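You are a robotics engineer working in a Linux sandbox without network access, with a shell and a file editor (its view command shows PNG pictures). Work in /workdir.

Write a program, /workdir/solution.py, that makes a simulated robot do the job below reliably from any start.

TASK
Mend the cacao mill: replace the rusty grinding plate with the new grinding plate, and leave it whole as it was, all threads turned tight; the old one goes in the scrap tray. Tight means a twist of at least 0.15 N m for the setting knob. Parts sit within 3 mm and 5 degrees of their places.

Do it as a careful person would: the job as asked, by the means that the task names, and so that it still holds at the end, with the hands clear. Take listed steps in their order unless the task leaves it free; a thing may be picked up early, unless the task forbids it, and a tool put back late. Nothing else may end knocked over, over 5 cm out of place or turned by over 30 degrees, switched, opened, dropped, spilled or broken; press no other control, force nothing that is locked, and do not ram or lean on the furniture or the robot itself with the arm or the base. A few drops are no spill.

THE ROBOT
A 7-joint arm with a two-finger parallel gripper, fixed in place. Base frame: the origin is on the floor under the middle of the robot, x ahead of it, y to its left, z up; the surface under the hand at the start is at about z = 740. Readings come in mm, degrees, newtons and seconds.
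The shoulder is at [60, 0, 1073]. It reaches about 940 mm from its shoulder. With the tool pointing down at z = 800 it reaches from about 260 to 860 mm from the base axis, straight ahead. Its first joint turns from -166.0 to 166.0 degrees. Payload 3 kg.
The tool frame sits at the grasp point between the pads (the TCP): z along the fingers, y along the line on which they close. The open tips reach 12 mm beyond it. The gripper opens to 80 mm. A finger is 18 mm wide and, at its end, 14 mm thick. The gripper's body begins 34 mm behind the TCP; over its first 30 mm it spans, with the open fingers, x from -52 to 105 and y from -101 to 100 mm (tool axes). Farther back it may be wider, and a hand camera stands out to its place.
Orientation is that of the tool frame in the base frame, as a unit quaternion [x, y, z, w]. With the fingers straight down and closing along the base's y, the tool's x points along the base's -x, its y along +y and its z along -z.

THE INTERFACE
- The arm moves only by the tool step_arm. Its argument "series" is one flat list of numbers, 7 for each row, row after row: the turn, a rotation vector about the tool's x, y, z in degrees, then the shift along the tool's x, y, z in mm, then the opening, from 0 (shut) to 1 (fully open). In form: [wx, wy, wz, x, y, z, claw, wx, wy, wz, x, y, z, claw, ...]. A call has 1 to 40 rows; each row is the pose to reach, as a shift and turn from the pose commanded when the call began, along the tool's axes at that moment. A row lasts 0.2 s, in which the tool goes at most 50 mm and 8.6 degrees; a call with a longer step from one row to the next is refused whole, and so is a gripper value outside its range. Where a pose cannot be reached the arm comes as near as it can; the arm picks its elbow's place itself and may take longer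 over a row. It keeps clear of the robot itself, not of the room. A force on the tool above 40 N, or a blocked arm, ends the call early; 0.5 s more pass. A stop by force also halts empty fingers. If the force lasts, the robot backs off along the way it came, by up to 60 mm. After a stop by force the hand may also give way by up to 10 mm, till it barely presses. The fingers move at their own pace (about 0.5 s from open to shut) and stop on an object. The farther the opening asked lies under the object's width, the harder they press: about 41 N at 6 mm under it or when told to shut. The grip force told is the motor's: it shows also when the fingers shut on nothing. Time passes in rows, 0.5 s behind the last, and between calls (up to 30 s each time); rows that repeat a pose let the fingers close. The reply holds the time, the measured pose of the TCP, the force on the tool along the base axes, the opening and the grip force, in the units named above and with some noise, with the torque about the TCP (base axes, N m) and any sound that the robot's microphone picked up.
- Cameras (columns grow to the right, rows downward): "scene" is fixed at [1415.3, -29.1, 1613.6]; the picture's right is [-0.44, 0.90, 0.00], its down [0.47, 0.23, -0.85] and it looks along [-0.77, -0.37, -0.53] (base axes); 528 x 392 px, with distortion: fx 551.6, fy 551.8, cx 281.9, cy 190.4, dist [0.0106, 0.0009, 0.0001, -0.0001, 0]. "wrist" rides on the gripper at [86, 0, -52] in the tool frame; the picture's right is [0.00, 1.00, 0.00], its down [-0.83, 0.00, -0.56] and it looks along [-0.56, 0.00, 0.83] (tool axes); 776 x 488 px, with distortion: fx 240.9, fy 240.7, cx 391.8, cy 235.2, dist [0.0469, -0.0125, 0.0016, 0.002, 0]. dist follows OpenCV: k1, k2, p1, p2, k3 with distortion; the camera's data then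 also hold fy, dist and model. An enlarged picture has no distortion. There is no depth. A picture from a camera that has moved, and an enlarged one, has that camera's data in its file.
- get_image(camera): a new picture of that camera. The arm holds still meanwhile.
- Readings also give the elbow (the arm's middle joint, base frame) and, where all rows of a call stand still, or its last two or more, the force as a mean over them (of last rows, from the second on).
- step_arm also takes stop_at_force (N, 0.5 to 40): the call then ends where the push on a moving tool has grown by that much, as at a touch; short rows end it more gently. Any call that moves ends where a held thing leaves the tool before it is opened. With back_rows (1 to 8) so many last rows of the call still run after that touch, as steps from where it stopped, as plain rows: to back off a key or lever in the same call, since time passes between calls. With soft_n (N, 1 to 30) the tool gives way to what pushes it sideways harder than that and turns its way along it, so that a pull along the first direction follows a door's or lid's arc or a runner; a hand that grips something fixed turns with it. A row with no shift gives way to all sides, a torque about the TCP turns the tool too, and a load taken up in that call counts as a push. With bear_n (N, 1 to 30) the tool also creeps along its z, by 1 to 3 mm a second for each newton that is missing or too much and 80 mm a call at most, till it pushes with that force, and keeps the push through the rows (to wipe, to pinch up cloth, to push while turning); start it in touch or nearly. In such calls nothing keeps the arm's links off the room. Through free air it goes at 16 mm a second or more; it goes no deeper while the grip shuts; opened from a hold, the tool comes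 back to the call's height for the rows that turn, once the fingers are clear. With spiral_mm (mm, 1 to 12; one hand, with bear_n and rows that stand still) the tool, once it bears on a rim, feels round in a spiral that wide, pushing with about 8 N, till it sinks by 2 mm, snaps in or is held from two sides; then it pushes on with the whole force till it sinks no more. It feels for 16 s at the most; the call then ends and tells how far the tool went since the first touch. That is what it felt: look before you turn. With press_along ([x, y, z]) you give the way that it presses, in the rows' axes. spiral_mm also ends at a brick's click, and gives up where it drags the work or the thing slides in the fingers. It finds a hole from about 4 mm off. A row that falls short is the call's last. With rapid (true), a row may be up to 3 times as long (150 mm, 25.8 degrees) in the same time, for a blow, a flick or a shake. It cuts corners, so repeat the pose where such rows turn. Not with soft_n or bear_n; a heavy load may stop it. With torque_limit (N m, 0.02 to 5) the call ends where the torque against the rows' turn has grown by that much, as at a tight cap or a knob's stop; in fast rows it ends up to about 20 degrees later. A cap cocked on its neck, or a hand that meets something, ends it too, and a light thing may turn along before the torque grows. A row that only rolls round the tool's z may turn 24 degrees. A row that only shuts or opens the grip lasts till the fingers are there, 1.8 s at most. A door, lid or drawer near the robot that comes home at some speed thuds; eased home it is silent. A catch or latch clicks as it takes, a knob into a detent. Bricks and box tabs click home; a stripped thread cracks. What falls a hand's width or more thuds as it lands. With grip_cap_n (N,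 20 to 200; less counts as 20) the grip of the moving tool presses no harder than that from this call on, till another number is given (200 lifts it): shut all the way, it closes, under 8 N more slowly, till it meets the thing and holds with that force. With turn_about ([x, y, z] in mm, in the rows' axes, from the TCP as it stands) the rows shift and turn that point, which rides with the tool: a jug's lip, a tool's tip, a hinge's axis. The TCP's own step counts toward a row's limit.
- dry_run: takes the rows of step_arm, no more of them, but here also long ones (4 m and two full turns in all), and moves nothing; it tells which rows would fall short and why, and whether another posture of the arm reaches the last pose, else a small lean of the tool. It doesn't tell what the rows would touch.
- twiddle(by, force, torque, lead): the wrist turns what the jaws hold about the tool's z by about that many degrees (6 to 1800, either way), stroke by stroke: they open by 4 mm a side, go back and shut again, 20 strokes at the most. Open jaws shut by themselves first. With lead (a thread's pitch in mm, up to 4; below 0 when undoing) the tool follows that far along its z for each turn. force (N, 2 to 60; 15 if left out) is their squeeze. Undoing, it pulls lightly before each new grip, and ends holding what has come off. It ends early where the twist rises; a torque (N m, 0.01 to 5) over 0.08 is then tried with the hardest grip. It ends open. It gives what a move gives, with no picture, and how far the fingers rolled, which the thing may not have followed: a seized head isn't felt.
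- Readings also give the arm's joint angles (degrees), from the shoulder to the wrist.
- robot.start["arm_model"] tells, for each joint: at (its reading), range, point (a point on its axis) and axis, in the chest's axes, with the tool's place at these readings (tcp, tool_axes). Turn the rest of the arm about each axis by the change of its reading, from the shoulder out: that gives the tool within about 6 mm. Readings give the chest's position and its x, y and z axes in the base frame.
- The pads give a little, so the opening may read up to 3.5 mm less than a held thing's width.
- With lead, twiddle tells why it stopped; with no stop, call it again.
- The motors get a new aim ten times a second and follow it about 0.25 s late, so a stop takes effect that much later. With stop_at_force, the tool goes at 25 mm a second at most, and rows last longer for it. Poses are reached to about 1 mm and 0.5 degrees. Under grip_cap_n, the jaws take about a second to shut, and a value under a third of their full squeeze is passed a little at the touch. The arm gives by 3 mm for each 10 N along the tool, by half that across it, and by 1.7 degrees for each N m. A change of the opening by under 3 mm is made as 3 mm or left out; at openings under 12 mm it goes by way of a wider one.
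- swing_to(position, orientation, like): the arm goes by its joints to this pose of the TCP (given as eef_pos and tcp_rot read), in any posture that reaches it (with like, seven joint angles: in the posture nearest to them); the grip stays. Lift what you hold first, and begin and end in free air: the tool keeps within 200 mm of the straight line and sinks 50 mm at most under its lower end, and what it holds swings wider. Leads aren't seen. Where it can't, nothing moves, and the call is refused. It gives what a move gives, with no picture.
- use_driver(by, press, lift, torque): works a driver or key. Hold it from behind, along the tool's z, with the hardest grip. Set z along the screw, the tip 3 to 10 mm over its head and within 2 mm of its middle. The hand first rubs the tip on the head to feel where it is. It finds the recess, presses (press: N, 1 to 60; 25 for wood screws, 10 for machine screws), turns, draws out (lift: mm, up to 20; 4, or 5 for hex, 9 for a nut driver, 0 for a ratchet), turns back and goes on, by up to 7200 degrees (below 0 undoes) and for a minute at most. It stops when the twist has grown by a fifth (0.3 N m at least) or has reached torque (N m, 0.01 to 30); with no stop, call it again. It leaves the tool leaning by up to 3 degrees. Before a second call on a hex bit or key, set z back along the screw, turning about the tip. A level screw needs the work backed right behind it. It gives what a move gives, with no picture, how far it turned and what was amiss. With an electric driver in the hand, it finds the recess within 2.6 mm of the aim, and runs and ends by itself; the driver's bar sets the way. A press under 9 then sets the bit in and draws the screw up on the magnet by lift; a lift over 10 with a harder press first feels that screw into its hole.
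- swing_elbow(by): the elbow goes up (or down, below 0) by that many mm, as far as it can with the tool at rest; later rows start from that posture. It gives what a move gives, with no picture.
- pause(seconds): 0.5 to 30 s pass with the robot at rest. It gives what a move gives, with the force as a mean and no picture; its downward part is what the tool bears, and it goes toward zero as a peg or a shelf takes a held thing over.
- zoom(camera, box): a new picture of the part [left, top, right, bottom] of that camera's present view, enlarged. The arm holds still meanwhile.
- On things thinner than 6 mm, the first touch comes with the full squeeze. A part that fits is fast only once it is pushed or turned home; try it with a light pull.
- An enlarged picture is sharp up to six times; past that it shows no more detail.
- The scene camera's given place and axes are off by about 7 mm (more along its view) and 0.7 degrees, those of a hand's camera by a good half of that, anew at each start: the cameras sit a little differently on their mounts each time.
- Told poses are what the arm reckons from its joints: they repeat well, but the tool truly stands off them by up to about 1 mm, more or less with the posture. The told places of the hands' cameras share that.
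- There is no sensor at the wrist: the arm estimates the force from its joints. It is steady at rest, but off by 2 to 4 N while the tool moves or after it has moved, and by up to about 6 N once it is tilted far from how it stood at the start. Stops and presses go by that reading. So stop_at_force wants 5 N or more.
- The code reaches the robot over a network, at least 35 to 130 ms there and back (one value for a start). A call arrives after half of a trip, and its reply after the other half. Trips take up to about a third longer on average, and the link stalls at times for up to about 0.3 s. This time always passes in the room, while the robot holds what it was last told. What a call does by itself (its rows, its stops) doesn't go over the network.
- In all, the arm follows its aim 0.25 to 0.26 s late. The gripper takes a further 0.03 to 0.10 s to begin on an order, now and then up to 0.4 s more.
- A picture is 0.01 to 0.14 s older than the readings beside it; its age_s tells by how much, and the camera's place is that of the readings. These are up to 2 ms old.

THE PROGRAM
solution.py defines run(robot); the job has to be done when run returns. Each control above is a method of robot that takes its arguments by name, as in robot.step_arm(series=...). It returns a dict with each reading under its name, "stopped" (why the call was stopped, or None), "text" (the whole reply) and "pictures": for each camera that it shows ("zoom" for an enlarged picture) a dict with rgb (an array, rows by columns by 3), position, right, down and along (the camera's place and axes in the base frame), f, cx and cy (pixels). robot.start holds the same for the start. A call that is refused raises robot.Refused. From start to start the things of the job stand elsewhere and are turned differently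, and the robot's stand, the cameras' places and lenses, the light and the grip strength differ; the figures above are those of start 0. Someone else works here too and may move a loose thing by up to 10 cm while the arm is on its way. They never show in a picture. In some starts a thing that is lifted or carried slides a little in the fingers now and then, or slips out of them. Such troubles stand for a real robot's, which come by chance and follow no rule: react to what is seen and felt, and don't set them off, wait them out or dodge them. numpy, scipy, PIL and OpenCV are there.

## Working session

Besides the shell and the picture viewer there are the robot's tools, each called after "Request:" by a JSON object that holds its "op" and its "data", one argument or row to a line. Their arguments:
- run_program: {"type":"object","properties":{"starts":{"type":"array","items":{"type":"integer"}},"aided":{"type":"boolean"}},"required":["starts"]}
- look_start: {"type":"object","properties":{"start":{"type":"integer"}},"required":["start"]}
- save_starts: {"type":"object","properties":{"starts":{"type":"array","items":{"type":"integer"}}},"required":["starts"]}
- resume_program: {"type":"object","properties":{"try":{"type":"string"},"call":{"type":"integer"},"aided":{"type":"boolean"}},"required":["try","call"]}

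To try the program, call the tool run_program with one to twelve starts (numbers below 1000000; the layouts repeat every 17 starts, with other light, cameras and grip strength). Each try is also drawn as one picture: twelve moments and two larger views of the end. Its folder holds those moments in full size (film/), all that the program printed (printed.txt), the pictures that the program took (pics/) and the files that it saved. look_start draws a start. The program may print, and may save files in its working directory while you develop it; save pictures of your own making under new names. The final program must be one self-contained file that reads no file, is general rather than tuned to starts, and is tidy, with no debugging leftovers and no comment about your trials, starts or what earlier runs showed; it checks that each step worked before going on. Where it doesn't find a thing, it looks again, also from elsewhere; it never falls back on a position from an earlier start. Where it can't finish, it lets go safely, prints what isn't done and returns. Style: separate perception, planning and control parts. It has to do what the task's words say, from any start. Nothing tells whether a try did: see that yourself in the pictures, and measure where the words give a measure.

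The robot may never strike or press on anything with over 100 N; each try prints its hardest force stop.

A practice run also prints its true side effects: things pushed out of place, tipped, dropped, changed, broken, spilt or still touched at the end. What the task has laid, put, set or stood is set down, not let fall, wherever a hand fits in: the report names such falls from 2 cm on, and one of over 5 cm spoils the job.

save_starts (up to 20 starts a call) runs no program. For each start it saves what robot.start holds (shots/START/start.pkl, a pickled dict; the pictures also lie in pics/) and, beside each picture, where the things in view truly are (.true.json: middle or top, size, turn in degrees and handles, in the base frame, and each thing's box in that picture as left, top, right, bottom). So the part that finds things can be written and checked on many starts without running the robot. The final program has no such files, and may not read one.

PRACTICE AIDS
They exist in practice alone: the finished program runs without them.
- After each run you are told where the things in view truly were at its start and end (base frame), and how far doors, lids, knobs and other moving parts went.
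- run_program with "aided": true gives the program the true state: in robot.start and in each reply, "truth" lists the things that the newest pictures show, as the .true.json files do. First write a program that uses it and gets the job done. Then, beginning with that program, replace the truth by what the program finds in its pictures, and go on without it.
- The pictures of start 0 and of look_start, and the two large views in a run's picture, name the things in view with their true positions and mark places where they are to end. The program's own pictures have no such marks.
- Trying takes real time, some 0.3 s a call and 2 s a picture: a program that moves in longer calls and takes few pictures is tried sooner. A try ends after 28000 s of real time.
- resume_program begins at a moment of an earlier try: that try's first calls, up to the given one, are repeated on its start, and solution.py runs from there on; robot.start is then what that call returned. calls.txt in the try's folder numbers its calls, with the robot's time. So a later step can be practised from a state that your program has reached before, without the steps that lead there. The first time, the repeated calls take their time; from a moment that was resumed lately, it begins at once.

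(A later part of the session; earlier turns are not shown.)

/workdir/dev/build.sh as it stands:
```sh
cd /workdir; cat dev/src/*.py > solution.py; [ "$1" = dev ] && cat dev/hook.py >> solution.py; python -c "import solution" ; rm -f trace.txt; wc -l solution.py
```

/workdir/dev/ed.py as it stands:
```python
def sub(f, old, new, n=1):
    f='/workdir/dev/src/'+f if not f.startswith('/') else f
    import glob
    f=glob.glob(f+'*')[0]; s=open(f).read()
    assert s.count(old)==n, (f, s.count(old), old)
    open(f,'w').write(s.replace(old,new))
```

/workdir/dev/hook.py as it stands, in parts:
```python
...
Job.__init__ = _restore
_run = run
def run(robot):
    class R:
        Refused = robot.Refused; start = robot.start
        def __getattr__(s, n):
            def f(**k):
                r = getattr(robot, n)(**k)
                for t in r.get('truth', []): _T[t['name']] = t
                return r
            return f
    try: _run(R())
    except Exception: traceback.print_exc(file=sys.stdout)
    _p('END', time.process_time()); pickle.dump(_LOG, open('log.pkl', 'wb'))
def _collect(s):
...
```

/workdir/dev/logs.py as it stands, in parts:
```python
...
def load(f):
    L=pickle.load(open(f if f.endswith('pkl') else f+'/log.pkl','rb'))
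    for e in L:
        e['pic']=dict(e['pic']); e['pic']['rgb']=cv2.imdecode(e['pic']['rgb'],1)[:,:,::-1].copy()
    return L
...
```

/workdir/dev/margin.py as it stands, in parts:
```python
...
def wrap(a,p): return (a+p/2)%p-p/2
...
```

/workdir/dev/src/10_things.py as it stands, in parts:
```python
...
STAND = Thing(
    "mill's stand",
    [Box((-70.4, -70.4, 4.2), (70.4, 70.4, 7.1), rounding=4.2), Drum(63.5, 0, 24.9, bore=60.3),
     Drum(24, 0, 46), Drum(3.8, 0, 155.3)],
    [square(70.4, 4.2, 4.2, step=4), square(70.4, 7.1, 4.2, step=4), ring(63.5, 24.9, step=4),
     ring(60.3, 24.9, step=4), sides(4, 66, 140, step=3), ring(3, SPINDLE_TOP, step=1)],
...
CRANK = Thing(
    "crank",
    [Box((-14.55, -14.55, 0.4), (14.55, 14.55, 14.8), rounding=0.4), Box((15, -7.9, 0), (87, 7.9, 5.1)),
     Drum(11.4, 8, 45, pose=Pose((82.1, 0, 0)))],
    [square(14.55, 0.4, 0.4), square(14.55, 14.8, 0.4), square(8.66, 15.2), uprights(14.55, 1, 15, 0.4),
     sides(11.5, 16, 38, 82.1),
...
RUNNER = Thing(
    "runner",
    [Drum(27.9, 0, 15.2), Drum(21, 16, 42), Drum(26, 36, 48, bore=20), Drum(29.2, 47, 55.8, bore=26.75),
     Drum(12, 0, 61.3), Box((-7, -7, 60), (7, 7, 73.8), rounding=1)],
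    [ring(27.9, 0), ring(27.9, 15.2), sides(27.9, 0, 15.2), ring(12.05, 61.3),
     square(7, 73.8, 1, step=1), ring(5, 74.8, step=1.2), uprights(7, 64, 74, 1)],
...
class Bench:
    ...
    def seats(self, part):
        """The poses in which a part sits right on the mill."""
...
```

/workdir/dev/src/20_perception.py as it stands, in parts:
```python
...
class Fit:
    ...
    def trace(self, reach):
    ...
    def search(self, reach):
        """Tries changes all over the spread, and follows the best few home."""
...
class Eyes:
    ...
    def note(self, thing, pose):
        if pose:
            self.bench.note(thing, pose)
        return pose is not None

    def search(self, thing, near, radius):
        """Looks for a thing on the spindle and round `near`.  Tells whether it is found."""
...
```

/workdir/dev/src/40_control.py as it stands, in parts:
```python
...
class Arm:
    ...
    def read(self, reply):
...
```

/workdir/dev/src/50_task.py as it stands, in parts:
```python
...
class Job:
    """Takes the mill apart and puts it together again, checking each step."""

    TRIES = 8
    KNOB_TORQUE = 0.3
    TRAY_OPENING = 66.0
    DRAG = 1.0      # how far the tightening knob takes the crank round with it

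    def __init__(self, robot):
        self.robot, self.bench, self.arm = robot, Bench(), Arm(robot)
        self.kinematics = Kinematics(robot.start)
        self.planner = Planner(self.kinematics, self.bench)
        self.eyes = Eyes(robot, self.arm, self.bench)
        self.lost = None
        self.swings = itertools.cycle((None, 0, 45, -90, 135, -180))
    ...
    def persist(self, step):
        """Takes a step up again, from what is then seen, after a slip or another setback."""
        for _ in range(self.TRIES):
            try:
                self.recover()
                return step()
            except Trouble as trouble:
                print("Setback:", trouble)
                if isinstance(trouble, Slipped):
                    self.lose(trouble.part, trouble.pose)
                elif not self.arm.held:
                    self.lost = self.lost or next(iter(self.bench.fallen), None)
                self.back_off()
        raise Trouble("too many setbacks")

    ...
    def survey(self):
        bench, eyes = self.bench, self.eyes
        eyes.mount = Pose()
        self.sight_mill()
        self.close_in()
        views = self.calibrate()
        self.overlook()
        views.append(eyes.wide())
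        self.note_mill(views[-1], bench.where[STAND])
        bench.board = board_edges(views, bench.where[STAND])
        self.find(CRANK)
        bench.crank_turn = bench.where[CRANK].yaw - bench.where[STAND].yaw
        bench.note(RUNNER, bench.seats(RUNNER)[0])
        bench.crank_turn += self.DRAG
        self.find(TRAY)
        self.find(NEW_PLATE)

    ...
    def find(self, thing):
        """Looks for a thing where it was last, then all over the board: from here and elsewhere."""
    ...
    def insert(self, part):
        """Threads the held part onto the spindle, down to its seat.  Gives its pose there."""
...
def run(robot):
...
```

```bash
cd /workdir && cp -r dev/src dev/src_052 && python - <<'E'
import sys; sys.path.insert(0,'/workdir/dev')
from ed import sub
sub('50','''        self.find(CRANK)
        bench.crank_turn = bench.where[CRANK].yaw - bench.where[STAND].yaw
        bench.note(RUNNER, bench.seats(RUNNER)[0])
''','''        self.find(CRANK)
        bench.crank_turn = bench.where[CRANK].yaw - bench.where[STAND].yaw
        if abs(wrap(bench.crank_turn, 90)) < 3:
            bench.crank_turn -= wrap(bench.crank_turn, 90)
        bench.note(RUNNER, bench.seats(RUNNER)[0])
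''')
sub('50','DRAG = 1.0 ','DRAG = 1.6 ')
sub('50','''            except Trouble as trouble:
                print("Setback:", trouble)''','''            except (Trouble, self.robot.Refused) as trouble:
                print("Setback:", trouble)''')
h=open('dev/hook.py').read()
h=h.replace('''                r = getattr(robot, n)(**k)
''','''                r = getattr(robot, n)(**k); _REC.append((n, k, _pack(r)))
''').replace('''_run = run
''','''_run = run; _REC = []
def _pack(r): return {**r, 'pictures': {c: dict(p, rgb=cv2.imencode('.png', p['rgb'])[1]) for c, p in (r.get('pictures') or {}).items()}}
''').replace('''pickle.dump(_LOG, open('log.pkl', 'wb'))''','''pickle.dump(_LOG, open('log.pkl', 'wb')); pickle.dump((_pack(robot.start), _REC), open('rec.pkl', 'wb'))''')
open('dev/hook.py','w').write(h)
E
sh dev/build.sh dev; du -sh runs/052_start400/*
```

```text
2065 solution.py
8.0K	runs/052_start400/calls.txt
3.1M	runs/052_start400/film
1.5M	runs/052_start400/film.png
36M	runs/052_start400/log.pkl
38M	runs/052_start400/pics
4.0K	runs/052_start400/printed.txt
100K	runs/052_start400/solution.py
12K	runs/052_start400/trace.txt
```

Request:
{"op": "run_program", "data": {
  "starts": [410,411,412,413,414,415,416,417,418,419,420,421],
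  "aided": true
}}

```text
start 410: the program ran to its end; ended at 860 s after 411 calls; force stops 0; side effects: none; picture: runs/054_start410/film.png
truly, at the start (base frame, mm): grinding plate middle [706.0, 236.0, 760.0], turned -25.0 degrees; mill runner middle [645.0, 369.0, 851.0], turned -45.0 degrees; copper hopper middle [645.0, 369.0, 850.0], turned -45.0 degrees; mill crank middle [673.0, 341.0, 898.0], turned -45.0 degrees; setting knob middle [645.0, 369.0, 905.0], turned -45.0 degrees; rusty grinding plate middle [645.0, 369.0, 806.0], turned -45.0 degrees; scrap top [815.0, 143.0, 756.0], turned -45.0 degrees
truly, at the end (base frame, mm): grinding plate middle [645.0, 368.0, 806.0], turned 45.0 degrees; mill runner middle [644.0, 368.0, 851.0], turned -44.0 degrees; copper hopper middle [642.0, 367.0, 850.0], turned -44.0 degrees; mill crank middle [671.0, 340.0, 899.0], turned -46.0 degrees; setting knob middle [644.0, 369.0, 904.0], turned 75.0 degrees; rusty grinding plate middle [803.0, 153.0, 764.0], turned 140.0 degrees; scrap top [815.0, 143.0, 756.0], turned -45.0 degrees; cacao mill stand middle [644.0, 369.0, 830.0], turned -45.0 degrees; cacao mill work board middle [617.0, 341.0, 746.0], turned -45.0 degrees; leaflet middle [861.0, 552.0, 873.0], turned -38.0 degrees; scrap tray middle [815.0, 143.0, 762.0], turned -45.0 degrees
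Done: find the mill, the tray and the new plate
Done: unscrew the setting knob
Done: take off the crank
Done: take off the runner and hopper
Setback: the rusty plate slipped out of the fingers
Done: put the rusty plate in the scrap tray
Done: fit the new plate
Done: fit the runner and hopper
Done: fit the crank
Done: screw the setting knob tight
Done: see that the rusty plate is still in the tray

start 411: the program ran to its end; ended at 869 s after 407 calls; force stops 0; side effects: none; picture: runs/054_start411/film.png
truly, at the start (base frame, mm): grinding plate middle [693.0, 25.0, 760.0], turned 136.0 degrees; mill runner middle [793.0, 133.0, 851.0], turned -135.0 degrees; copper hopper middle [793.0, 133.0, 850.0], turned -135.0 degrees; mill crank middle [765.0, 105.0, 898.0], turned -135.0 degrees; setting knob middle [793.0, 133.0, 905.0], turned -135.0 degrees; rusty grinding plate middle [793.0, 133.0, 806.0], turned -135.0 degrees; scrap top [567.0, -37.0, 756.0], turned -135.0 degrees
truly, at the end (base frame, mm): grinding plate middle [794.0, 133.0, 806.0], turned 135.0 degrees; mill runner middle [794.0, 133.0, 851.0], turned -134.0 degrees; copper hopper middle [796.0, 133.0, 850.0], turned -134.0 degrees; mill crank middle [766.0, 105.0, 899.0], turned -136.0 degrees; setting knob middle [794.0, 133.0, 904.0], turned -109.0 degrees; rusty grinding plate middle [579.0, -26.0, 764.0], turned -170.0 degrees; scrap top [567.0, -37.0, 756.0], turned -135.0 degrees; cacao mill stand middle [794.0, 133.0, 830.0], turned -135.0 degrees; cacao mill work board middle [765.0, 161.0, 746.0], turned -135.0 degrees; leaflet middle [899.0, -109.0, 873.0], turned -136.0 degrees
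Done: find the mill, the tray and the new plate
Done: unscrew the setting knob
Done: take off the crank
Done: take off the runner and hopper
Done: put the rusty plate in the scrap tray
Done: fit the new plate
Setback: the runner slipped out of the fingers
Done: fit the runner and hopper
Done: fit the crank
Done: screw the setting knob tight
Done: see that the rusty plate is still in the tray

start 412: the program ran to its end; ended at 836 s after 387 calls; force stops 0; side effects: none; picture: runs/054_start412/film.png
truly, at the start (base frame, mm): grinding plate middle [668.0, 47.0, 760.0], turned 168.0 degrees; mill runner middle [793.0, 133.0, 851.0], turned -135.0 degrees; copper hopper middle [793.0, 133.0, 850.0], turned -135.0 degrees; mill crank middle [765.0, 105.0, 898.0], turned -135.0 degrees; setting knob middle [793.0, 133.0, 905.0], turned -135.0 degrees; rusty grinding plate middle [793.0, 133.0, 806.0], turned -135.0 degrees; scrap top [726.0, -101.0, 756.0], turned 172.0 degrees; folded teal t-shirt middle [350.0, -234.0, 771.0], turned -134.0 degrees; folded white t-shirt middle [351.0, -230.0, 750.0], turned -136.0 degrees; yellow t-shirt middle [537.0, -397.0, 768.0], its own corners (two of the hem, then the upper outer ends) [[505.0, -339.0, 742.0], [464.0, -421.0, 742.0], [466.0, -462.0, 741.0], [564.0, -307.0, 741.0]], the middle of its top edge [592.0, -482.0, 742.0], 20% lying open
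truly, at the end (base frame, mm): grinding plate middle [794.0, 133.0, 806.0], turned 135.0 degrees; mill runner middle [793.0, 133.0, 851.0], turned -134.0 degrees; copper hopper middle [794.0, 134.0, 850.0], turned -134.0 degrees; mill crank middle [766.0, 106.0, 899.0], turned -136.0 degrees; setting knob middle [794.0, 133.0, 904.0], turned -99.0 degrees; rusty grinding plate middle [730.0, -85.0, 764.0], turned -140.0 degrees; scrap top [726.0, -101.0, 756.0], turned 172.0 degrees; cacao mill stand middle [794.0, 133.0, 830.0], turned -135.0 degrees; cacao mill work board middle [765.0, 161.0, 746.0], turned -135.0 degrees; scrap tray middle [726.0, -101.0, 762.0], turned 172.0 degrees
Done: find the mill, the tray and the new plate
Done: unscrew the setting knob
Done: take off the crank
Done: take off the runner and hopper
Done: put the rusty plate in the scrap tray
Done: fit the new plate
Done: fit the runner and hopper
Done: fit the crank
Done: screw the setting knob tight
Done: see that the rusty plate is still in the tray

start 413: the program ran to its end; ended at 887 s after 422 calls; force stops 0; side effects: none; picture: runs/054_start413/film.png
truly, at the start (base frame, mm): grinding plate middle [650.0, 492.0, 758.0], turned 13.0 degrees; mill runner middle [517.0, 655.0, 851.0], turned -90.0 degrees; copper hopper middle [517.0, 655.0, 850.0], turned -90.0 degrees; mill crank middle [517.0, 615.0, 898.0], turned -90.0 degrees; setting knob middle [517.0, 655.0, 905.0], turned -90.0 degrees; rusty grinding plate middle [517.0, 655.0, 806.0], turned -90.0 degrees; scrap top [477.0, 375.0, 756.0], turned -90.0 degrees
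truly, at the end (base frame, mm): grinding plate middle [518.0, 655.0, 806.0], turned 90.0 degrees; mill runner middle [517.0, 654.0, 851.0], turned -88.0 degrees; copper hopper middle [517.0, 654.0, 850.0], turned -88.0 degrees; mill crank middle [517.0, 615.0, 899.0], turned -90.0 degrees; setting knob middle [517.0, 655.0, 904.0], turned -116.0 degrees; rusty grinding plate middle [477.0, 390.0, 764.0], turned -170.0 degrees; scrap top [477.0, 375.0, 756.0], turned -90.0 degrees; cacao mill stand middle [517.0, 655.0, 830.0], turned -90.0 degrees; cacao mill work board middle [477.0, 655.0, 746.0], turned -90.0 degrees; scrap tray middle [477.0, 375.0, 762.0], turned -90.0 degrees
Done: find the mill, the tray and the new plate
Done: unscrew the setting knob
Done: take off the crank
Done: take off the runner and hopper
Done: put the rusty plate in the scrap tray
Done: fit the new plate
Done: fit the runner and hopper
Done: fit the crank
Done: screw the setting knob tight
Done: see that the rusty plate is still in the tray

start 414: the program ran to its end; ended at 805 s after 360 calls; force stops 0; side effects: none; picture: runs/054_start414/film.png
truly, at the start (base frame, mm): grinding plate middle [462.0, 527.0, 760.0], turned -168.0 degrees; mill runner middle [699.0, 409.0, 851.0], turned 135.0 degrees; copper hopper middle [699.0, 409.0, 850.0], turned 135.0 degrees; mill crank middle [670.0, 437.0, 898.0], turned 135.0 degrees; setting knob middle [699.0, 409.0, 905.0], turned 135.0 degrees; rusty grinding plate middle [699.0, 409.0, 806.0], turned 135.0 degrees; scrap top [529.0, 635.0, 756.0], turned 135.0 degrees; leaflet middle [479.0, 147.0, 873.0], turned 143.0 degrees
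truly, at the end (base frame, mm): grinding plate middle [699.0, 409.0, 806.0], turned -45.0 degrees; mill runner middle [699.0, 408.0, 851.0], turned 137.0 degrees; copper hopper middle [699.0, 408.0, 850.0], turned 136.0 degrees; mill crank middle [671.0, 436.0, 899.0], turned 135.0 degrees; setting knob middle [699.0, 409.0, 904.0], turned -43.0 degrees; rusty grinding plate middle [519.0, 647.0, 764.0], turned 160.0 degrees; scrap top [529.0, 635.0, 756.0], turned 135.0 degrees; cacao mill stand middle [699.0, 409.0, 830.0], turned 135.0 degrees; cacao mill work board middle [727.0, 437.0, 746.0], turned 135.0 degrees; leaflet middle [479.0, 147.0, 873.0], turned 143.0 degrees; scrap tray middle [529.0, 635.0, 762.0], turned 135.0 degrees
Done: find the mill, the tray and the new plate
Done: unscrew the setting knob
Done: take off the crank
Done: take off the runner and hopper
Done: put the rusty plate in the scrap tray
Done: fit the new plate
Done: fit the runner and hopper
Done: fit the crank
Done: screw the setting knob tight
Done: see that the rusty plate is still in the tray

start 415: the program ran to its end; ended at 885 s after 410 calls; force stops 0; side effects: none; picture: runs/054_start415/film.png
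truly, at the start (base frame, mm): grinding plate middle [738.0, 449.0, 760.0], turned -161.0 degrees; mill runner middle [503.0, 581.0, 851.0], turned -45.0 degrees; copper hopper middle [503.0, 581.0, 850.0], turned -45.0 degrees; mill crank middle [532.0, 553.0, 898.0], turned -45.0 degrees; setting knob middle [503.0, 581.0, 905.0], turned -45.0 degrees; rusty grinding plate middle [503.0, 581.0, 806.0], turned -45.0 degrees; scrap top [673.0, 355.0, 756.0], turned -45.0 degrees
truly, at the end (base frame, mm): grinding plate middle [504.0, 582.0, 806.0], turned 134.0 degrees; mill runner middle [503.0, 582.0, 851.0], turned -43.0 degrees; copper hopper middle [503.0, 582.0, 850.0], turned -44.0 degrees; mill crank middle [531.0, 554.0, 899.0], turned -46.0 degrees; setting knob middle [504.0, 581.0, 904.0], turned -46.0 degrees; rusty grinding plate middle [664.0, 366.0, 764.0], turned -50.0 degrees; scrap top [673.0, 355.0, 756.0], turned -45.0 degrees; cacao mill stand middle [504.0, 581.0, 830.0], turned -45.0 degrees; cacao mill work board middle [475.0, 553.0, 746.0], turned -45.0 degrees; scrap tray middle [673.0, 355.0, 762.0], turned -45.0 degrees
Done: find the mill, the tray and the new plate
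Done: unscrew the setting knob
Done: take off the crank
Done: take off the runner and hopper
Done: put the rusty plate in the scrap tray
Done: fit the new plate
Done: fit the runner and hopper
Done: fit the crank
Done: screw the setting knob tight
Done: see that the rusty plate is still in the tray

start 416: the program ran to its end; ended at 842 s after 406 calls; force stops 0; side effects: none; picture: runs/054_start416/film.png
truly, at the start (base frame, mm): grinding plate middle [370.0, 575.0, 760.0], turned 169.0 degrees; mill runner middle [150.0, 652.0, 851.0], turned -45.0 degrees; copper hopper middle [150.0, 652.0, 850.0], turned -45.0 degrees; mill crank middle [178.0, 624.0, 898.0], turned -45.0 degrees; setting knob middle [150.0, 652.0, 905.0], turned -45.0 degrees; rusty grinding plate middle [150.0, 652.0, 806.0], turned -45.0 degrees; scrap top [320.0, 426.0, 756.0], turned -45.0 degrees
truly, at the end (base frame, mm): grinding plate middle [148.0, 650.0, 806.0], turned -135.0 degrees; mill runner middle [149.0, 649.0, 851.0], turned -43.0 degrees; copper hopper middle [149.0, 650.0, 850.0], turned -44.0 degrees; mill crank middle [177.0, 621.0, 899.0], turned -46.0 degrees; setting knob middle [149.0, 650.0, 904.0], turned 113.0 degrees; rusty grinding plate middle [307.0, 438.0, 764.0], turned -50.0 degrees; scrap top [320.0, 426.0, 756.0], turned -45.0 degrees; cacao mill stand middle [149.0, 650.0, 830.0], turned -45.0 degrees; cacao mill work board middle [121.0, 624.0, 746.0], turned -45.0 degrees; scrap tray middle [320.0, 426.0, 762.0], turned -45.0 degrees
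Done: find the mill, the tray and the new plate
Done: unscrew the setting knob
Done: take off the crank
Setback: the runner slipped out of the fingers
Done: take off the runner and hopper
Done: put the rusty plate in the scrap tray
Done: fit the new plate
Done: fit the runner and hopper
Done: fit the crank
Done: screw the setting knob tight
Done: see that the rusty plate is still in the tray

start 417: the program ran to its end; ended at 807 s after 375 calls; force stops 0; side effects: none; picture: runs/054_start417/film.png
truly, at the start (base frame, mm): grinding plate middle [687.0, -93.0, 760.0], turned 46.0 degrees; mill runner middle [793.0, 133.0, 851.0], turned -135.0 degrees; copper hopper middle [793.0, 133.0, 850.0], turned -135.0 degrees; mill crank middle [765.0, 105.0, 898.0], turned -135.0 degrees; setting knob middle [793.0, 133.0, 905.0], turned -135.0 degrees; rusty grinding plate middle [793.0, 133.0, 806.0], turned -135.0 degrees; scrap top [567.0, -37.0, 756.0], turned -135.0 degrees
truly, at the end (base frame, mm): grinding plate middle [793.0, 132.0, 806.0], turned 45.0 degrees; mill runner middle [793.0, 133.0, 851.0], turned -133.0 degrees; copper hopper middle [793.0, 133.0, 850.0], turned -133.0 degrees; mill crank middle [765.0, 106.0, 899.0], turned -135.0 degrees; setting knob middle [793.0, 133.0, 904.0], turned -113.0 degrees; rusty grinding plate middle [578.0, -26.0, 764.0], turned 170.0 degrees; scrap top [567.0, -37.0, 756.0], turned -135.0 degrees; cacao mill stand middle [793.0, 133.0, 830.0], turned -135.0 degrees; cacao mill work board middle [765.0, 161.0, 746.0], turned -135.0 degrees; leaflet middle [998.0, -9.0, 873.0], turned -137.0 degrees; scrap tray middle [567.0, -37.0, 762.0], turned -135.0 degrees
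Done: find the mill, the tray and the new plate
Done: unscrew the setting knob
Done: take off the crank
Done: take off the runner and hopper
Done: put the rusty plate in the scrap tray
Done: fit the new plate
Done: fit the runner and hopper
Done: fit the crank
Done: screw the setting knob tight
Done: see that the rusty plate is still in the tray

start 418: the program ran to its end; ended at 815 s after 379 calls; force stops 0; side effects: none; picture: runs/054_start418/film.png
truly, at the start (base frame, mm): grinding plate middle [650.0, 174.0, 760.0], turned 161.0 degrees; mill runner middle [717.0, 305.0, 851.0], turned -90.0 degrees; copper hopper middle [717.0, 305.0, 850.0], turned -90.0 degrees; mill crank middle [717.0, 265.0, 898.0], turned -90.0 degrees; setting knob middle [717.0, 305.0, 905.0], turned -90.0 degrees; rusty grinding plate middle [717.0, 305.0, 806.0], turned -90.0 degrees; scrap top [764.0, 140.0, 756.0], turned 86.0 degrees
truly, at the end (base frame, mm): grinding plate middle [716.0, 305.0, 806.0], turned -180.0 degrees; mill runner middle [716.0, 305.0, 851.0], turned -89.0 degrees; copper hopper middle [715.0, 305.0, 850.0], turned -89.0 degrees; mill crank middle [716.0, 266.0, 899.0], turned -91.0 degrees; setting knob middle [717.0, 305.0, 904.0], turned 88.0 degrees; rusty grinding plate middle [762.0, 140.0, 764.0], turned 70.0 degrees; scrap top [764.0, 140.0, 756.0], turned 86.0 degrees; cacao mill stand middle [717.0, 305.0, 830.0], turned -90.0 degrees; cacao mill work board middle [677.0, 305.0, 746.0], turned -90.0 degrees; scrap tray middle [764.0, 140.0, 762.0], turned 86.0 degrees
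Done: find the mill, the tray and the new plate
Done: unscrew the setting knob
Done: take off the crank
Done: take off the runner and hopper
Done: put the rusty plate in the scrap tray
Done: fit the new plate
Done: fit the runner and hopper
Done: fit the crank
Done: screw the setting knob tight
Done: see that the rusty plate is still in the tray

start 419: the program ran to its end; ended at 899 s after 407 calls; force stops 0; side effects: none; picture: runs/054_start419/film.png
truly, at the start (base frame, mm): grinding plate middle [469.0, -568.0, 760.0], turned -136.0 degrees; mill runner middle [705.0, -467.0, 851.0], turned 180.0 degrees; copper hopper middle [705.0, -467.0, 850.0], turned 180.0 degrees; mill crank middle [665.0, -467.0, 898.0], turned -180.0 degrees; setting knob middle [705.0, -467.0, 905.0], turned -180.0 degrees; rusty grinding plate middle [705.0, -467.0, 806.0], turned 180.0 degrees; scrap top [425.0, -427.0, 756.0], turned -180.0 degrees; folded teal t-shirt middle [132.0, -413.0, 771.0], turned -179.0 degrees; folded white t-shirt middle [135.0, -411.0, 750.0], turned 179.0 degrees
truly, at the end (base frame, mm): grinding plate middle [703.0, -467.0, 806.0], turned 89.0 degrees; mill runner middle [703.0, -468.0, 851.0], turned -179.0 degrees; copper hopper middle [703.0, -467.0, 850.0], turned -179.0 degrees; mill crank middle [664.0, -468.0, 899.0], turned 179.0 degrees; setting knob middle [704.0, -468.0, 904.0], turned 147.0 degrees; rusty grinding plate middle [441.0, -426.0, 764.0], turned 130.0 degrees; scrap top [425.0, -427.0, 756.0], turned 180.0 degrees; cacao mill stand middle [704.0, -468.0, 830.0], turned 179.0 degrees; cacao mill work board middle [705.0, -427.0, 746.0], turned 180.0 degrees; scrap tray middle [425.0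, -427.0, 762.0], turned 180.0 degrees
Done: find the mill, the tray and the new plate
Done: unscrew the setting knob
Done: take off the crank
Done: take off the runner and hopper
Done: put the rusty plate in the scrap tray
Done: fit the new plate
Done: fit the runner and hopper
Done: fit the crank
Done: screw the setting knob tight
Done: see that the rusty plate is still in the tray

start 420: the program ran to its end; ended at 856 s after 403 calls; force stops 0; side effects: none; picture: runs/054_start420/film.png
truly, at the start (base frame, mm): grinding plate middle [136.0, 629.0, 760.0], turned 111.0 degrees; mill runner middle [8.0, 723.0, 851.0], turned -45.0 degrees; copper hopper middle [8.0, 723.0, 850.0], turned -45.0 degrees; mill crank middle [37.0, 694.0, 898.0], turned -45.0 degrees; setting knob middle [8.0, 723.0, 905.0], turned -45.0 degrees; rusty grinding plate middle [8.0, 723.0, 806.0], turned -45.0 degrees; scrap top [178.0, 496.0, 756.0], turned -45.0 degrees; scrap tray middle [178.0, 496.0, 762.0], turned -45.0 degrees
truly, at the end (base frame, mm): grinding plate middle [8.0, 724.0, 806.0], turned 135.0 degrees; mill runner middle [8.0, 723.0, 851.0], turned -43.0 degrees; copper hopper middle [7.0, 723.0, 850.0], turned -43.0 degrees; mill crank middle [35.0, 695.0, 899.0], turned -45.0 degrees; setting knob middle [8.0, 723.0, 904.0], turned -22.0 degrees; rusty grinding plate middle [167.0, 509.0, 764.0], turned -90.0 degrees; scrap top [178.0, 497.0, 756.0], turned -45.0 degrees; cacao mill stand middle [8.0, 723.0, 830.0], turned -45.0 degrees; cacao mill work board middle [-20.0, 695.0, 746.0], turned -45.0 degrees
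Done: find the mill, the tray and the new plate
Done: unscrew the setting knob
Done: take off the crank
Done: take off the runner and hopper
Done: put the rusty plate in the scrap tray
Done: fit the new plate
Done: fit the runner and hopper
Done: fit the crank
Done: screw the setting knob tight
Done: see that the rusty plate is still in the tray

start 421: the program ran to its end; ended at 805 s after 378 calls; force stops 0; side effects: none; picture: runs/054_start421/film.png
truly, at the start (base frame, mm): grinding plate middle [438.0, -428.0, 760.0], turned -122.0 degrees; mill runner middle [605.0, -467.0, 851.0], turned -180.0 degrees; copper hopper middle [605.0, -467.0, 850.0], turned 180.0 degrees; mill crank middle [565.0, -467.0, 898.0], turned 180.0 degrees; setting knob middle [605.0, -467.0, 905.0], turned -180.0 degrees; rusty grinding plate middle [605.0, -467.0, 806.0], turned 180.0 degrees; scrap top [415.0, -580.0, 756.0], turned -151.0 degrees; folded teal t-shirt middle [32.0, -413.0, 771.0], turned -179.0 degrees; folded white t-shirt middle [35.0, -411.0, 750.0], turned 179.0 degrees
truly, at the end (base frame, mm): grinding plate middle [604.0, -466.0, 806.0], turned 0.0 degrees; mill runner middle [604.0, -466.0, 851.0], turned -178.0 degrees; copper hopper middle [603.0, -466.0, 850.0], turned -178.0 degrees; mill crank middle [565.0, -466.0, 899.0], turned -180.0 degrees; setting knob middle [605.0, -466.0, 904.0], turned -148.0 degrees; rusty grinding plate middle [429.0, -572.0, 764.0], turned -170.0 degrees; scrap top [415.0, -580.0, 756.0], turned -151.0 degrees; cacao mill stand middle [605.0, -466.0, 830.0], turned -180.0 degrees; cacao mill work board middle [605.0, -427.0, 746.0], turned 180.0 degrees; scrap tray middle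 [415.0, -580.0, 762.0], turned -151.0 degrees
Done: find the mill, the tray and the new plate
Done: unscrew the setting knob
Done: take off the crank
Done: take off the runner and hopper
Setback: the rusty plate slipped out of the fingers
Done: put the rusty plate in the scrap tray
Done: fit the new plate
Done: fit the runner and hopper
Done: fit the crank
Done: screw the setting knob tight
Done: see that the rusty plate is still in the tray
```

```bash
cd /workdir && cat > dev/hop.py <<'E'
import glob,pickle,sys,numpy as np
for pat in sys.argv[1:]:
  for d in sorted(glob.glob(f'/workdir/runs/{pat}*')):
    L=pickle.load(open(d+'/log.pkl','rb')); seq=[]
    for e in L[8:]:
        T=e['truth']
        if 'copper hopper' not in T: continue
        r,h=np.array(T['mill runner']['centre']),np.array(T['copper hopper']['centre'])
        s=tuple((h-r)[:2].astype(int).tolist())
        if not seq or seq[-1][0]!=s: seq.append((s,e['tag']+('H' if e['held'] and e['held'][0]=='runner' else '')))
    print(d[-3:],' '.join('%d,%d(%s)'%(*x[0],x[1]) for x in seq))
E
python dev/hop.py 054; grep -h 'hopper' runs/054_start41[01]/trace.txt | cut -c1-120; grep -A32 'FETCH runner' runs/054_start410/trace.txt | tail -36 | cut -c1-140
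```

```text
410 0,0(t32) 0,-1(t388) 0,0(t544H) -1,0(t568) 0,0(t619) -1,0(t713) -1,-1(t770) -2,-1(t855)
411 0,0(t30) -1,0(t336) 0,0(t381H) 2,-2(t498) 1,-2(t516H) 1,-1(t518H) 1,0(t539) 2,0(t547) 2,-1(t667) 2,0(t755)
412 0,0(t31) 1,1(t491H) 1,0(t496H) 0,1(t530) 1,1(t806)
413 0,0(t32) 0,-1(t289) 0,0(t388H) 0,-1(t546H) 0,0(t551H) 0,-1(t630) 0,0(t669)
414 0,0(t44)
415 0,0(t34) 0,-1(t350) 0,0(t388H) 0,-1(t392H) 0,0(t392H) 1,0(t541H) 0,-1(t546H) 0,0(t574) 0,1(t634) 0,0(t682)
416 0,0(t29) 0,-1(t313) -1,-1(t350) -1,-2(t383H) -2,-2(t489) 0,1(t498) -1,1(t547) 0,1(t591)
417 0,0(t29) 0,-1(t368H) 0,0(t373H)
418 0,0(t35) 0,-1(t365H) 0,0(t374) -1,0(t480) -2,0(t511H) -1,0(t516H) -1,-1(t516H) -2,0(t538) -1,0(t617)
419 0,0(t31) 1,0(t307) 0,0(t341) 1,0(t382H) 0,1(t391) 0,0(t543H) 0,1(t547H) 0,0(t570) 0,1(t686) 0,0(t745) 0,1(t806)
420 0,0(t25) 0,1(t373H) 0,0(t386) 1,0(t512H) 0,0(t544) -1,0(t596)
421 0,0(t30) 1,0(t566) 0,0(t634) -1,0(t748)
 525.6   measure hopper err [ 0.  -0.3 -0. ] yaw -0.0 tilt 0/0 sup 0.92 #65
 568.5   measure hopper err [ 0.7 -1.1  0.3] yaw -0.0 tilt 0/0 sup 0.92 #73
 477.4   measure hopper err [1.1 0.4 0.5] yaw -0.0 tilt 0/0 sup 0.90 #56
 526.4   measure hopper err [0.7 0.3 1.1] yaw -0.0 tilt 0/0 sup 0.88 #68
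 538.6   measure hopper err [0.1 0.3 0.5] yaw -0.0 tilt 0/0 sup 0.87 #69
 547.0   measure hopper err [-0.   0.1  0.8] yaw 0.0 tilt 0/0 sup 0.87 #71
 584.9   measure hopper err [0.2 0.3 1.1] yaw 0.0 tilt 0/0 sup 0.93 #79
 449.1   measure scrap tray err [-0.4 -1.1 -0.7] yaw 0.1 tilt 0/0 sup 0.64 #48
 449.1   held rusty plate err [ 0.2  0.3 -0.8] yaw 0.2 tilt 0/0 ('slid', array([-0.2, -0. ,  0. ]), 0.0) sup 0.86 #49
--
 525.6 FETCH runner
 529.6   at [465.6 608.2 874. ] [136.  -0.   0.] q [ 36.  49.  27.  79. -24.  58. -67.] gap 141
 529.6   measure runner err [ 0.2 -1.3 -0.1] yaw -0.5 tilt 0/0 sup 0.75 #66
 534.2   feel True [ 0.1 -0.1 -0.4] [ 0.  -0.9 -0.4]
 535.2   measure runner err [-0.  -1.3 -0.2] yaw -0.4 tilt 0/0 sup 0.72 #67
 542.1   shut 15.8 [ 0.8 -1.4 -0.7]
 544.3   held runner err [ 0.4  0.3 -0.5] yaw -0.6 tilt 0/0 ('slid', array([-0. ,  0. , -0.3]), 0.0) sup 0.78 #68
 544.3 INSERT runner
 549.0   at [645.1 368.5 996.4] [136.   0.  -0.] q [ 10.  32.  28.  89. -16.  64. -95.] gap 183
 549.0   measure mill's stand err [ 0.1 -0.2 -0.4] yaw 0.1 tilt 0/0 sup 0.76 #69
 549.0   held runner err [ 0.3  0.6 -0.2] yaw -0.5 tilt 0/1 ('slid', array([-0.,  0., -0.]), 0.0) sup 0.78 #70
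 555.7   feel False [ 0.3  0.3 83.2] [-1.1 -1.9 -1.8]
 564.3   spiral [645.4 369.3 890.9] stopped in row 10: it sank and bears again, or is held from two sides; the commanded pose is now the mea
 568.5   measure runner err [-0.1 -0.6  0.2] yaw -0.2 tilt 0/0 sup 0.75 #71
 568.5   measure runner err [-0.1 -0.7  0.2] yaw -0.6 tilt 0/0 sup 0.75 #72
 568.5   measure hopper err [ 0.7 -1.1  0.3] yaw -0.0 tilt 0/0 sup 0.92 #73
 568.5 FETCH crank
 574.3   at [446.  488.2 821.6] [-135.   -0.    0.] q [  14.   42.   39.  109.  -39.   43. -149.] gap 132
 574.3   measure crank err [-0.2 -1.2 -0.9] yaw 0.3 tilt 0/0 sup 0.67 #74
 581.1   feel True [ 0.5 -0.1 -0.6] [-1.6 -1.6 -0.7]
 586.1   measure crank err [-0.  -1.4 -0.2] yaw 0.4 tilt 0/0 sup 0.70 #75
 593.0   shut 29.7 [ 0.3 -2.8  1.2]
 595.4   held crank err [-0.3 -1.1  0.4] yaw 0.5 tilt 1/0 ('slid', array([-0.4, -0. ,  0.1]), 0.0) sup 0.66 #76
 595.4 INSERT crank
 606.3   at [645.  368.1 936. ] [-44.  -1.  -0.] q [35. 33. -3. 92.  3. 56. 74.] gap 122
 606.3   measure mill's stand err [ 0.4 -0.5 -0.4] yaw 0.0 tilt 0/0 sup 0.79 #77
 606.3   held crank err [ 1.7 -0.3 -0.1] yaw 0.2 tilt 0/0 ('slid', array([ 0.3, -0. , -0.2]), 0.0) sup 0.76 #78
 612.0   feel False [ 0.2  0.2 17.4] [-0.2  0.3  1.3]
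 615.4   spiral [645.  368.4 890.1] stopped in row 10: it sank and bears again, or is held from two sides; the commanded pose is now the mea
 618.6   measure crank err [ 0.8 -0.8 -0.5] yaw 0.3 tilt 5/5 sup 0.82 #79
 618.6 FETCH setting knob
 624.8   at [545.5 487.7 817.5] [-7.  0. -0.] q [41. 43.  5. 93. -5. 44. 55.] gap 103
 624.8   measure setting knob err [-0.4 -0.6  0.2] yaw 0.0 tilt 0/0 sup 0.69 #80
```

```bash
cd /workdir && python - <<'E'
import glob,pickle,numpy as np
R=[]
for pat in ('01[6-9]','02[0-2]','052','054'):
  for d in sorted(glob.glob(f'runs/{pat}_*')):
    try: L=pickle.load(open(d+'/log.pkl','rb'))
    except: continue
    T=L[-1]['truth']; c=lambda n:np.array(T[n]['centre'])
    if 'cacao mill stand' not in T or abs(c('setting knob')[2]-904)>0.5: continue
    s=c('cacao mill stand'); a=np.radians(T['mill crank']['yaw']); u=np.array([[np.cos(a),np.sin(a)],[-np.sin(a),np.cos(a)]])
    R.append(np.r_[u@(c('copper hopper')-s)[:2],u@(c('mill runner')-s)[:2],u@(c('copper hopper')-c('mill runner'))[:2],u@(c('mill crank')-s)[:2]-[39.5,0]])
R=np.array(R); np.set_printoptions(precision=1,suppress=True,linewidth=200)
print(len(R)); print('mean',R.mean(0)); print('sd',R.std(0))
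for k,n in enumerate(('hop-stand','run-stand','hop-run','crank')): print(n,np.sort(np.hypot(R[:,2*k],R[:,2*k+1]))[-12:])
E
```

```text
49
mean [ 0.1 -0.1  0.2 -0.  -0.1 -0.1 -0.3  0.1]
sd [0.8 0.8 0.6 0.6 0.6 0.6 0.6 0.7]
hop-stand [1.4 1.4 1.4 1.4 1.4 1.4 2.  2.  2.  2.  2.2 2.8]
run-stand [1.  1.  1.  1.  1.  1.  1.4 1.4 1.4 1.4 1.4 1.4]
hop-run [1.  1.  1.  1.  1.  1.4 1.4 1.4 1.4 1.4 2.  2.2]
crank [1.1 1.1 1.3 1.3 1.4 1.4 1.5 1.5 1.5 1.5 1.5 1.6]
```

```bash
cd /workdir && python dev/brief.py 054 | grep -v 'calibrated\|measure crank err\|spiral.*sank$\|feel False\|held crank' | cut -c1-150; cat > dev/replay.py <<'E'
"""replays recorded runs through the clean sources; reports the first command that differs"""
import sys,glob,pickle,os,io,contextlib,traceback,numpy as np,cv2,types
from multiprocessing import Pool
def unpack(r): return {**r,'pictures':{c:dict(p,rgb=cv2.imdecode(p['rgb'],1)) for c,p in r['pictures'].items()}}
class Differs(BaseException): pass
def same(a,b):
    if isinstance(a,dict): return a.keys()==b.keys() and all(same(a[k],b[k]) for k in a)
    if isinstance(a,str): return a==b
    a,b=np.array(a,float),np.array(b,float); return a.shape==b.shape and np.abs(a-b).max()<2e-2
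def one(d):
    S=types.ModuleType('S'); sys.modules['S']=S; exec(compile(''.join(open(f).read() for f in sorted(glob.glob('/workdir/dev/src/*.py'))),'sol','exec'),S.__dict__)
    start,rec=pickle.load(open(d+'/rec.pkl','rb')); i=[0]
    class R:
        class Refused(Exception): pass
        def __getattr__(s,n):
            def f(**k):
                if i[0]>=len(rec): raise Differs('extra call')
                m,kk,r=rec[i[0]]; i[0]+=1
                if m!=n or not same(k,kk): raise Differs(f'{m} vs {n} at t={r.get("t")} '+str({a:np.round(v,2)[-7:] if isinstance(v,list) else v for a,v in kk.items()})+str({a:np.round(v,2)[-7:] if isinstance(v,list) else v for a,v in k.items()})+' <- '+' '.join(x.name for x in traceback.extract_stack()[-9:-1]))
                r=unpack(r); r.pop('truth',0); return r
            return f
    r=R(); r.start=unpack(start); r.start.pop('truth',0); out=io.StringIO()
    try:
        with contextlib.redirect_stdout(out): S.run(r)
        res='same' if i[0]==len(rec) else 'ENDED EARLY '+out.getvalue()[-300:]
    except Differs as e: res='DIFFERS '+str(e)
    except Exception: res=traceback.format_exc()
    return f'{d[-12:]} {i[0]}/{len(rec)} {res}'
if __name__=='__main__':
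    ds=[d for p in sys.argv[1:] for d in sorted(glob.glob(f'/workdir/runs/{p}*')) if os.path.exists(d+'/rec.pkl')]
    with Pool(2) as P:
        for l in P.imap(one,ds): print(l,flush=True)
E
time OMP_NUM_THREADS=1 python dev/replay.py 054_start41[01]
```

```text
== 054_start410
 413.5    !! stopped in row 17: the held thing left the tool ['heard: thud'] [643.8, 368.4, 927.0] [-0.6, -3.1, 0.4] [38.4, 46.9, 5.8, 71.8, -40.8, 86
 413.5 TROUBLE ('the rusty plate slipped out of the fingers',)
 413.5 BACK_OFF
 416.7 FIND rusty plate
 515.8   measure runner NONE true [465.0, 609.0, 789.0] yaw -45.0 tilt 0 sup 0.37 #57
 515.8 FIND runner
 515.8   measure runner NONE true [465.0, 609.0, 789.0] yaw -45.0 tilt 0 sup 0.36 #59
 515.8   measure runner NONE true [465.0, 609.0, 789.0] yaw -45.0 tilt 0 sup 0.11 #60
 515.8   measure runner NONE true [465.0, 609.0, 789.0] yaw -45.0 tilt 0 sup 0.20 #61
 515.8   measure runner NONE true [465.0, 609.0, 789.0] yaw -45.0 tilt 0 sup 0.19 #62
  min gap 74 twiddles 13 min sup mill' 0.55 crank 0.64 scrap 0.57 new p 0.79 setti 0.66 runne 0.71 rusty 0.78 hoppe 0.92
== 054_start411
 376.2   held runner err [-0.1  0.4  1. ] yaw 0.3 tilt 0/0 ('slid', array([-0.4,  0. ,  3.9]), 0.0) sup 0.80 #39
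 492.4   held runner err [ 0.3 -0.6  1.1] yaw -0.1 tilt 0/0 ('slid', array([-0.1,  0. ,  4.8]), 0.0) sup 0.81 #59
 495.4    !! stopped in row 10: the held thing left the tool ['heard: thud'] [741.0, 198.0, 987.0] [0.8, -1.7, -0.8] [25.9, 33.6, -12.4, 83.6, 7.7, 63
 495.4 TROUBLE ('the runner slipped out of the fingers',)
 495.4 BACK_OFF
 498.3 FIND runner
 501.7   fallen {} runner err [0.7 0.3 1.6] yaw 0.0 tilt 0/0 sup 0.77 #62
  min gap 80 twiddles 14 min sup mill' 0.6 crank 0.71 scrap 0.54 new p 0.76 setti 0.64 runne 0.73 rusty 0.78 hoppe 0.87
== 054_start412
 588.9   measure setting knob NONE true [733.0, 259.0, 764.0] yaw 112.0 tilt 0 sup 0.01 #70
 590.0 FIND setting knob
  min gap 79 twiddles 14 min sup mill' 0.41 crank 0.65 scrap 0.62 new p 0.74 setti 0.47 runne 0.54 rusty 0.76 hoppe 0.91
== 054_start413
 599.7   measure mill's stand NONE true [517.0, 654.0, 830.0] yaw -90.0 tilt 0 sup 0.00 #75
 599.7 FIND mill's stand
 599.7   measure mill's stand NONE true [517.0, 654.0, 830.0] yaw -90.0 tilt 0 sup 0.00 #77
 599.7   measure mill's stand NONE true [517.0, 654.0, 830.0] yaw -90.0 tilt 0 sup 0.17 #78
 599.7   measure mill's stand NONE true [517.0, 654.0, 830.0] yaw -90.0 tilt 0 sup 0.09 #79
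 599.7   measure mill's stand NONE true [517.0, 654.0, 830.0] yaw -90.0 tilt 0 sup 0.14 #80
  min gap 81 twiddles 14 min sup mill' 0.66 crank 0.66 scrap 0.59 new p 0.69 setti 0.63 runne 0.7 rusty 0.8 hoppe 0.91
== 054_start414
  min gap 65 twiddles 13 min sup mill' 0.72 crank 0.61 scrap 0.63 new p 0.76 setti 0.66 runne 0.72 rusty 0.78 hoppe 0.86
== 054_start415
 461.9   held new plate err [-1.3 -0.4  0.9] yaw 0.1 tilt 0/0 ('slid', array([-2.9,  0. , -0.5]), 0.4) sup 0.75 #50
 540.7   held runner err [-0.5 -1.6  0.9] yaw 0.4 tilt 0/0 ('slid', array([-2.8,  0. , -1.4]), 0.0) sup 0.75 #64
 565.3   spiral [505.  582.8 903.9] None
 603.5   measure mill's stand NONE true [504.0, 581.0, 830.0] yaw -45.0 tilt 0 sup 0.00 #73
 603.5 FIND mill's stand
 603.5   measure mill's stand NONE true [504.0, 581.0, 830.0] yaw -45.0 tilt 0 sup 0.00 #75
 882.6   measure scrap tray err [ 3.1  0.7 -0.3] yaw -0.1 tilt 0/0 sup 0.62 #94
  min gap 68 twiddles 14 min sup mill' 0.62 crank 0.72 scrap 0.57 new p 0.75 setti 0.65 runne 0.65 rusty 0.78 hoppe 0.9
== 054_start416
  36.4   measure new plate err [-3.   0.4 -0.1] yaw -0.2 tilt 0/0 sup 0.75 #16
 347.0    !! stopped in row 8: the held thing left the tool [] [148.0, 651.6, 943.3] [-0.5, 0.1, -0.6] [52.7, 31.0, 33.9, 100.5, -20.6, 54.6, -40.1]
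 347.0 TROUBLE ('the runner slipped out of the fingers',)
 347.0 BACK_OFF
 349.8 FIND runner
  min gap 78 twiddles 13 min sup mill' 0.44 crank 0.7 scrap 0.58 new p 0.75 setti 0.63 runne 0.7 rusty 0.78 hoppe 0.84
== 054_start417
 533.1   measure mill's stand NONE true [793.0, 133.0, 830.0] yaw -135.0 tilt 0 sup 0.00 #67
 533.1 FIND mill's stand
 533.1   measure mill's stand NONE true [793.0, 133.0, 830.0] yaw -135.0 tilt 0 sup 0.00 #69
  min gap 87 twiddles 14 min sup mill' 0.54 crank 0.54 scrap 0.54 new p 0.76 setti 0.65 runne 0.71 rusty 0.75 hoppe 0.91
== 054_start418
 467.6   measure hopper err [-2.9  2.3 -0.4] yaw 0.0 tilt 3/0 sup 0.90 #54
 813.2   measure scrap tray err [-3.3  1.2 -1.6] yaw -0.1 tilt 0/0 sup 0.51 #85
  min gap 86 twiddles 13 min sup mill' 0.62 crank 0.66 scrap 0.51 new p 0.81 setti 0.64 runne 0.7 rusty 0.8 hoppe 0.87
== 054_start419
 431.1   measure new plate NONE true [543.0, -507.0, 760.0] yaw -137.0 tilt 0 sup 0.04 #50
 433.0 FIND new plate
 433.0   measure new plate NONE true [543.0, -507.0, 760.0] yaw -137.0 tilt 0 sup 0.08 #52
 433.0   measure new plate NONE true [543.0, -507.0, 760.0] yaw -137.0 tilt 0 sup 0.11 #53
 433.0   measure new plate NONE true [543.0, -507.0, 760.0] yaw -137.0 tilt 0 sup 0.07 #54
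 433.0   measure new plate NONE true [543.0, -507.0, 760.0] yaw -137.0 tilt 0 sup 0.02 #55
 444.1   measure new plate NONE true [543.0, -507.0, 760.0] yaw -137.0 tilt 0 sup 0.15 #57
 444.1   measure new plate NONE true [543.0, -507.0, 760.0] yaw -137.0 tilt 0 sup 0.06 #58
 444.1   measure new plate NONE true [543.0, -507.0, 760.0] yaw -137.0 tilt 0 sup 0.03 #59
 444.1   measure new plate NONE true [543.0, -507.0, 760.0] yaw -137.0 tilt 0 sup 0.04 #60
 602.9   measure mill's stand NONE true [704.0, -468.0, 830.0] yaw 179.0 tilt 0 sup 0.00 #82
 602.9 FIND mill's stand
 602.9   measure mill's stand NONE true [704.0, -468.0, 830.0] yaw 179.0 tilt 0 sup 0.00 #84
  min gap 70 twiddles 14 min sup mill' 0.6 crank 0.65 scrap 0.57 new p 0.76 setti 0.64 runne 0.69 rusty 0.79 hoppe 0.91
== 054_start420
 312.3   measure setting knob err [-0.9  3.   1.6] yaw -0.0 tilt 0/0 sup 0.65 #29
 386.4   measure runner err [0.8 1.3 0.9] yaw -2.5 tilt 0/0 sup 0.75 #41
 481.2   spiral [ 10.6 724.7 816.7] None
 486.6   measure new plate err [2.1 1.5 2.9] yaw -0.1 tilt 0/0 sup 0.92 #53
 529.4   spiral [  9.4 724.  906.1] None
 602.2   measure setting knob NONE true [-127.0, 671.0, 764.0] yaw -163.0 tilt 0 sup 0.00 #70
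 603.5 FIND setting knob
 603.5   measure setting knob NONE true [-127.0, 671.0, 764.0] yaw -163.0 tilt 0 sup 0.32 #72
 603.5   measure setting knob NONE true [-127.0, 671.0, 764.0] yaw -163.0 tilt 0 sup 0.09 #73
 603.5   measure setting knob NONE true [-127.0, 671.0, 764.0] yaw -163.0 tilt 0 sup 0.10 #74
 603.5   measure setting knob NONE true [-127.0, 671.0, 764.0] yaw -163.0 tilt 0 sup 0.06 #75
 613.5   measure setting knob err [1.2 3.1 1.6] yaw 0.0 tilt 0/0 sup 0.69 #78
 622.4   measure setting knob err [1.2 3.2 1.4] yaw 0.0 tilt 0/0 sup 0.69 #79
 853.6   measure rusty plate err [1.4 3.  0.5] yaw 0.3 tilt 0/0 sup 0.75 #92
  min gap 48 twiddles 14 min sup mill' 0.68 crank 0.66 scrap 0.56 new p 0.76 setti 0.58 runne 0.67 rusty 0.75 hoppe 0.91
== 054_start421
 387.6    !! stopped in row 7: the held thing left the tool [] [604.9, -466.6, 857.7] [0.7, -2.1, -1.9] [-21.5, 52.9, -14.3, 74.6, -31.8, 67.8, -60.6]
 387.6 TROUBLE ('the rusty plate slipped out of the fingers',)
 387.6 BACK_OFF
 392.5 FIND rusty plate
  min gap 46 twiddles 14 min sup mill' 0.49 crank 0.67 scrap 0.6 new p 0.77 setti 0.64 runne 0.7 rusty 0.78 hoppe 0.91
054_start410 411/411 same
054_start411 407/407 same
real	0m56.680s
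user	1m50.339s
sys	0m1.467s
```

```bash
cd /workdir && python - <<'E'
import glob,re,numpy as np
n=0
for pat in ('01[6-9]','02[0-2]','052','054'):
  for d in sorted(glob.glob(f'runs/{pat}_*')):
    try: L=open(d+'/trace.txt').read().split('\n')
    except: continue
    out=[]; n+=1
    for l in L:
        m=re.search(r'([\d.]+)\s+held (.*?) err.*slid\', array\(\[(.*?)\]\), ([\d.]+)',l)
        if m:
            v=np.array([float(x) for x in m.group(3).split(',')])
            if np.linalg.norm(v)>2.3 and not (m.group(2)=='crank' and v[0]>0 and v[2]<-0.8): out.append('%s %s(%.0f,%.0f)'%(m.group(1)[:-2],m.group(2)[:5],v[0],v[2]))
        if 'slipped out' in l: out.append('%s %s OUT'%(l.split()[0][:-2],l.split("'the ")[1][:5]))
    if out: print(d[5:],' | '.join(out))
print(n)
E
```

```text
016_start22 320 setti(-1,3) | 401 runne OUT
017_start22 406 runne(2,5)
017_start9 350 crank OUT | 458 rusty(-4,3)
018_start110 292 setti OUT | 356 crank(-0,10) | 386 runne OUT | 452 rusty OUT | 550 runne OUT
018_start112 546 crank(3,-0)
021_start113 292 setti OUT | 824 runne(1,3)
021_start116 466 new p(-2,2)
022_start205 524 runne OUT
022_start208 567 crank(3,-1)
022_start209 438 new p(0,4)
022_start218 404 rusty(-2,2) | 441 new p OUT | 608 crank OUT
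052_start401 395 rusty OUT
052_start408 390 setti(-0,3)
052_start409 512 new p OUT | 619 runne(-0,3)
054_start410 413 rusty OUT
054_start411 376 runne(-0,4) | 492 runne(-0,5) | 495 runne OUT
054_start415 461 new p(-3,-0) | 540 runne(-3,-1)
054_start416 347 runne OUT | 572 crank(3,-0)
054_start421 387 rusty OUT
54
```

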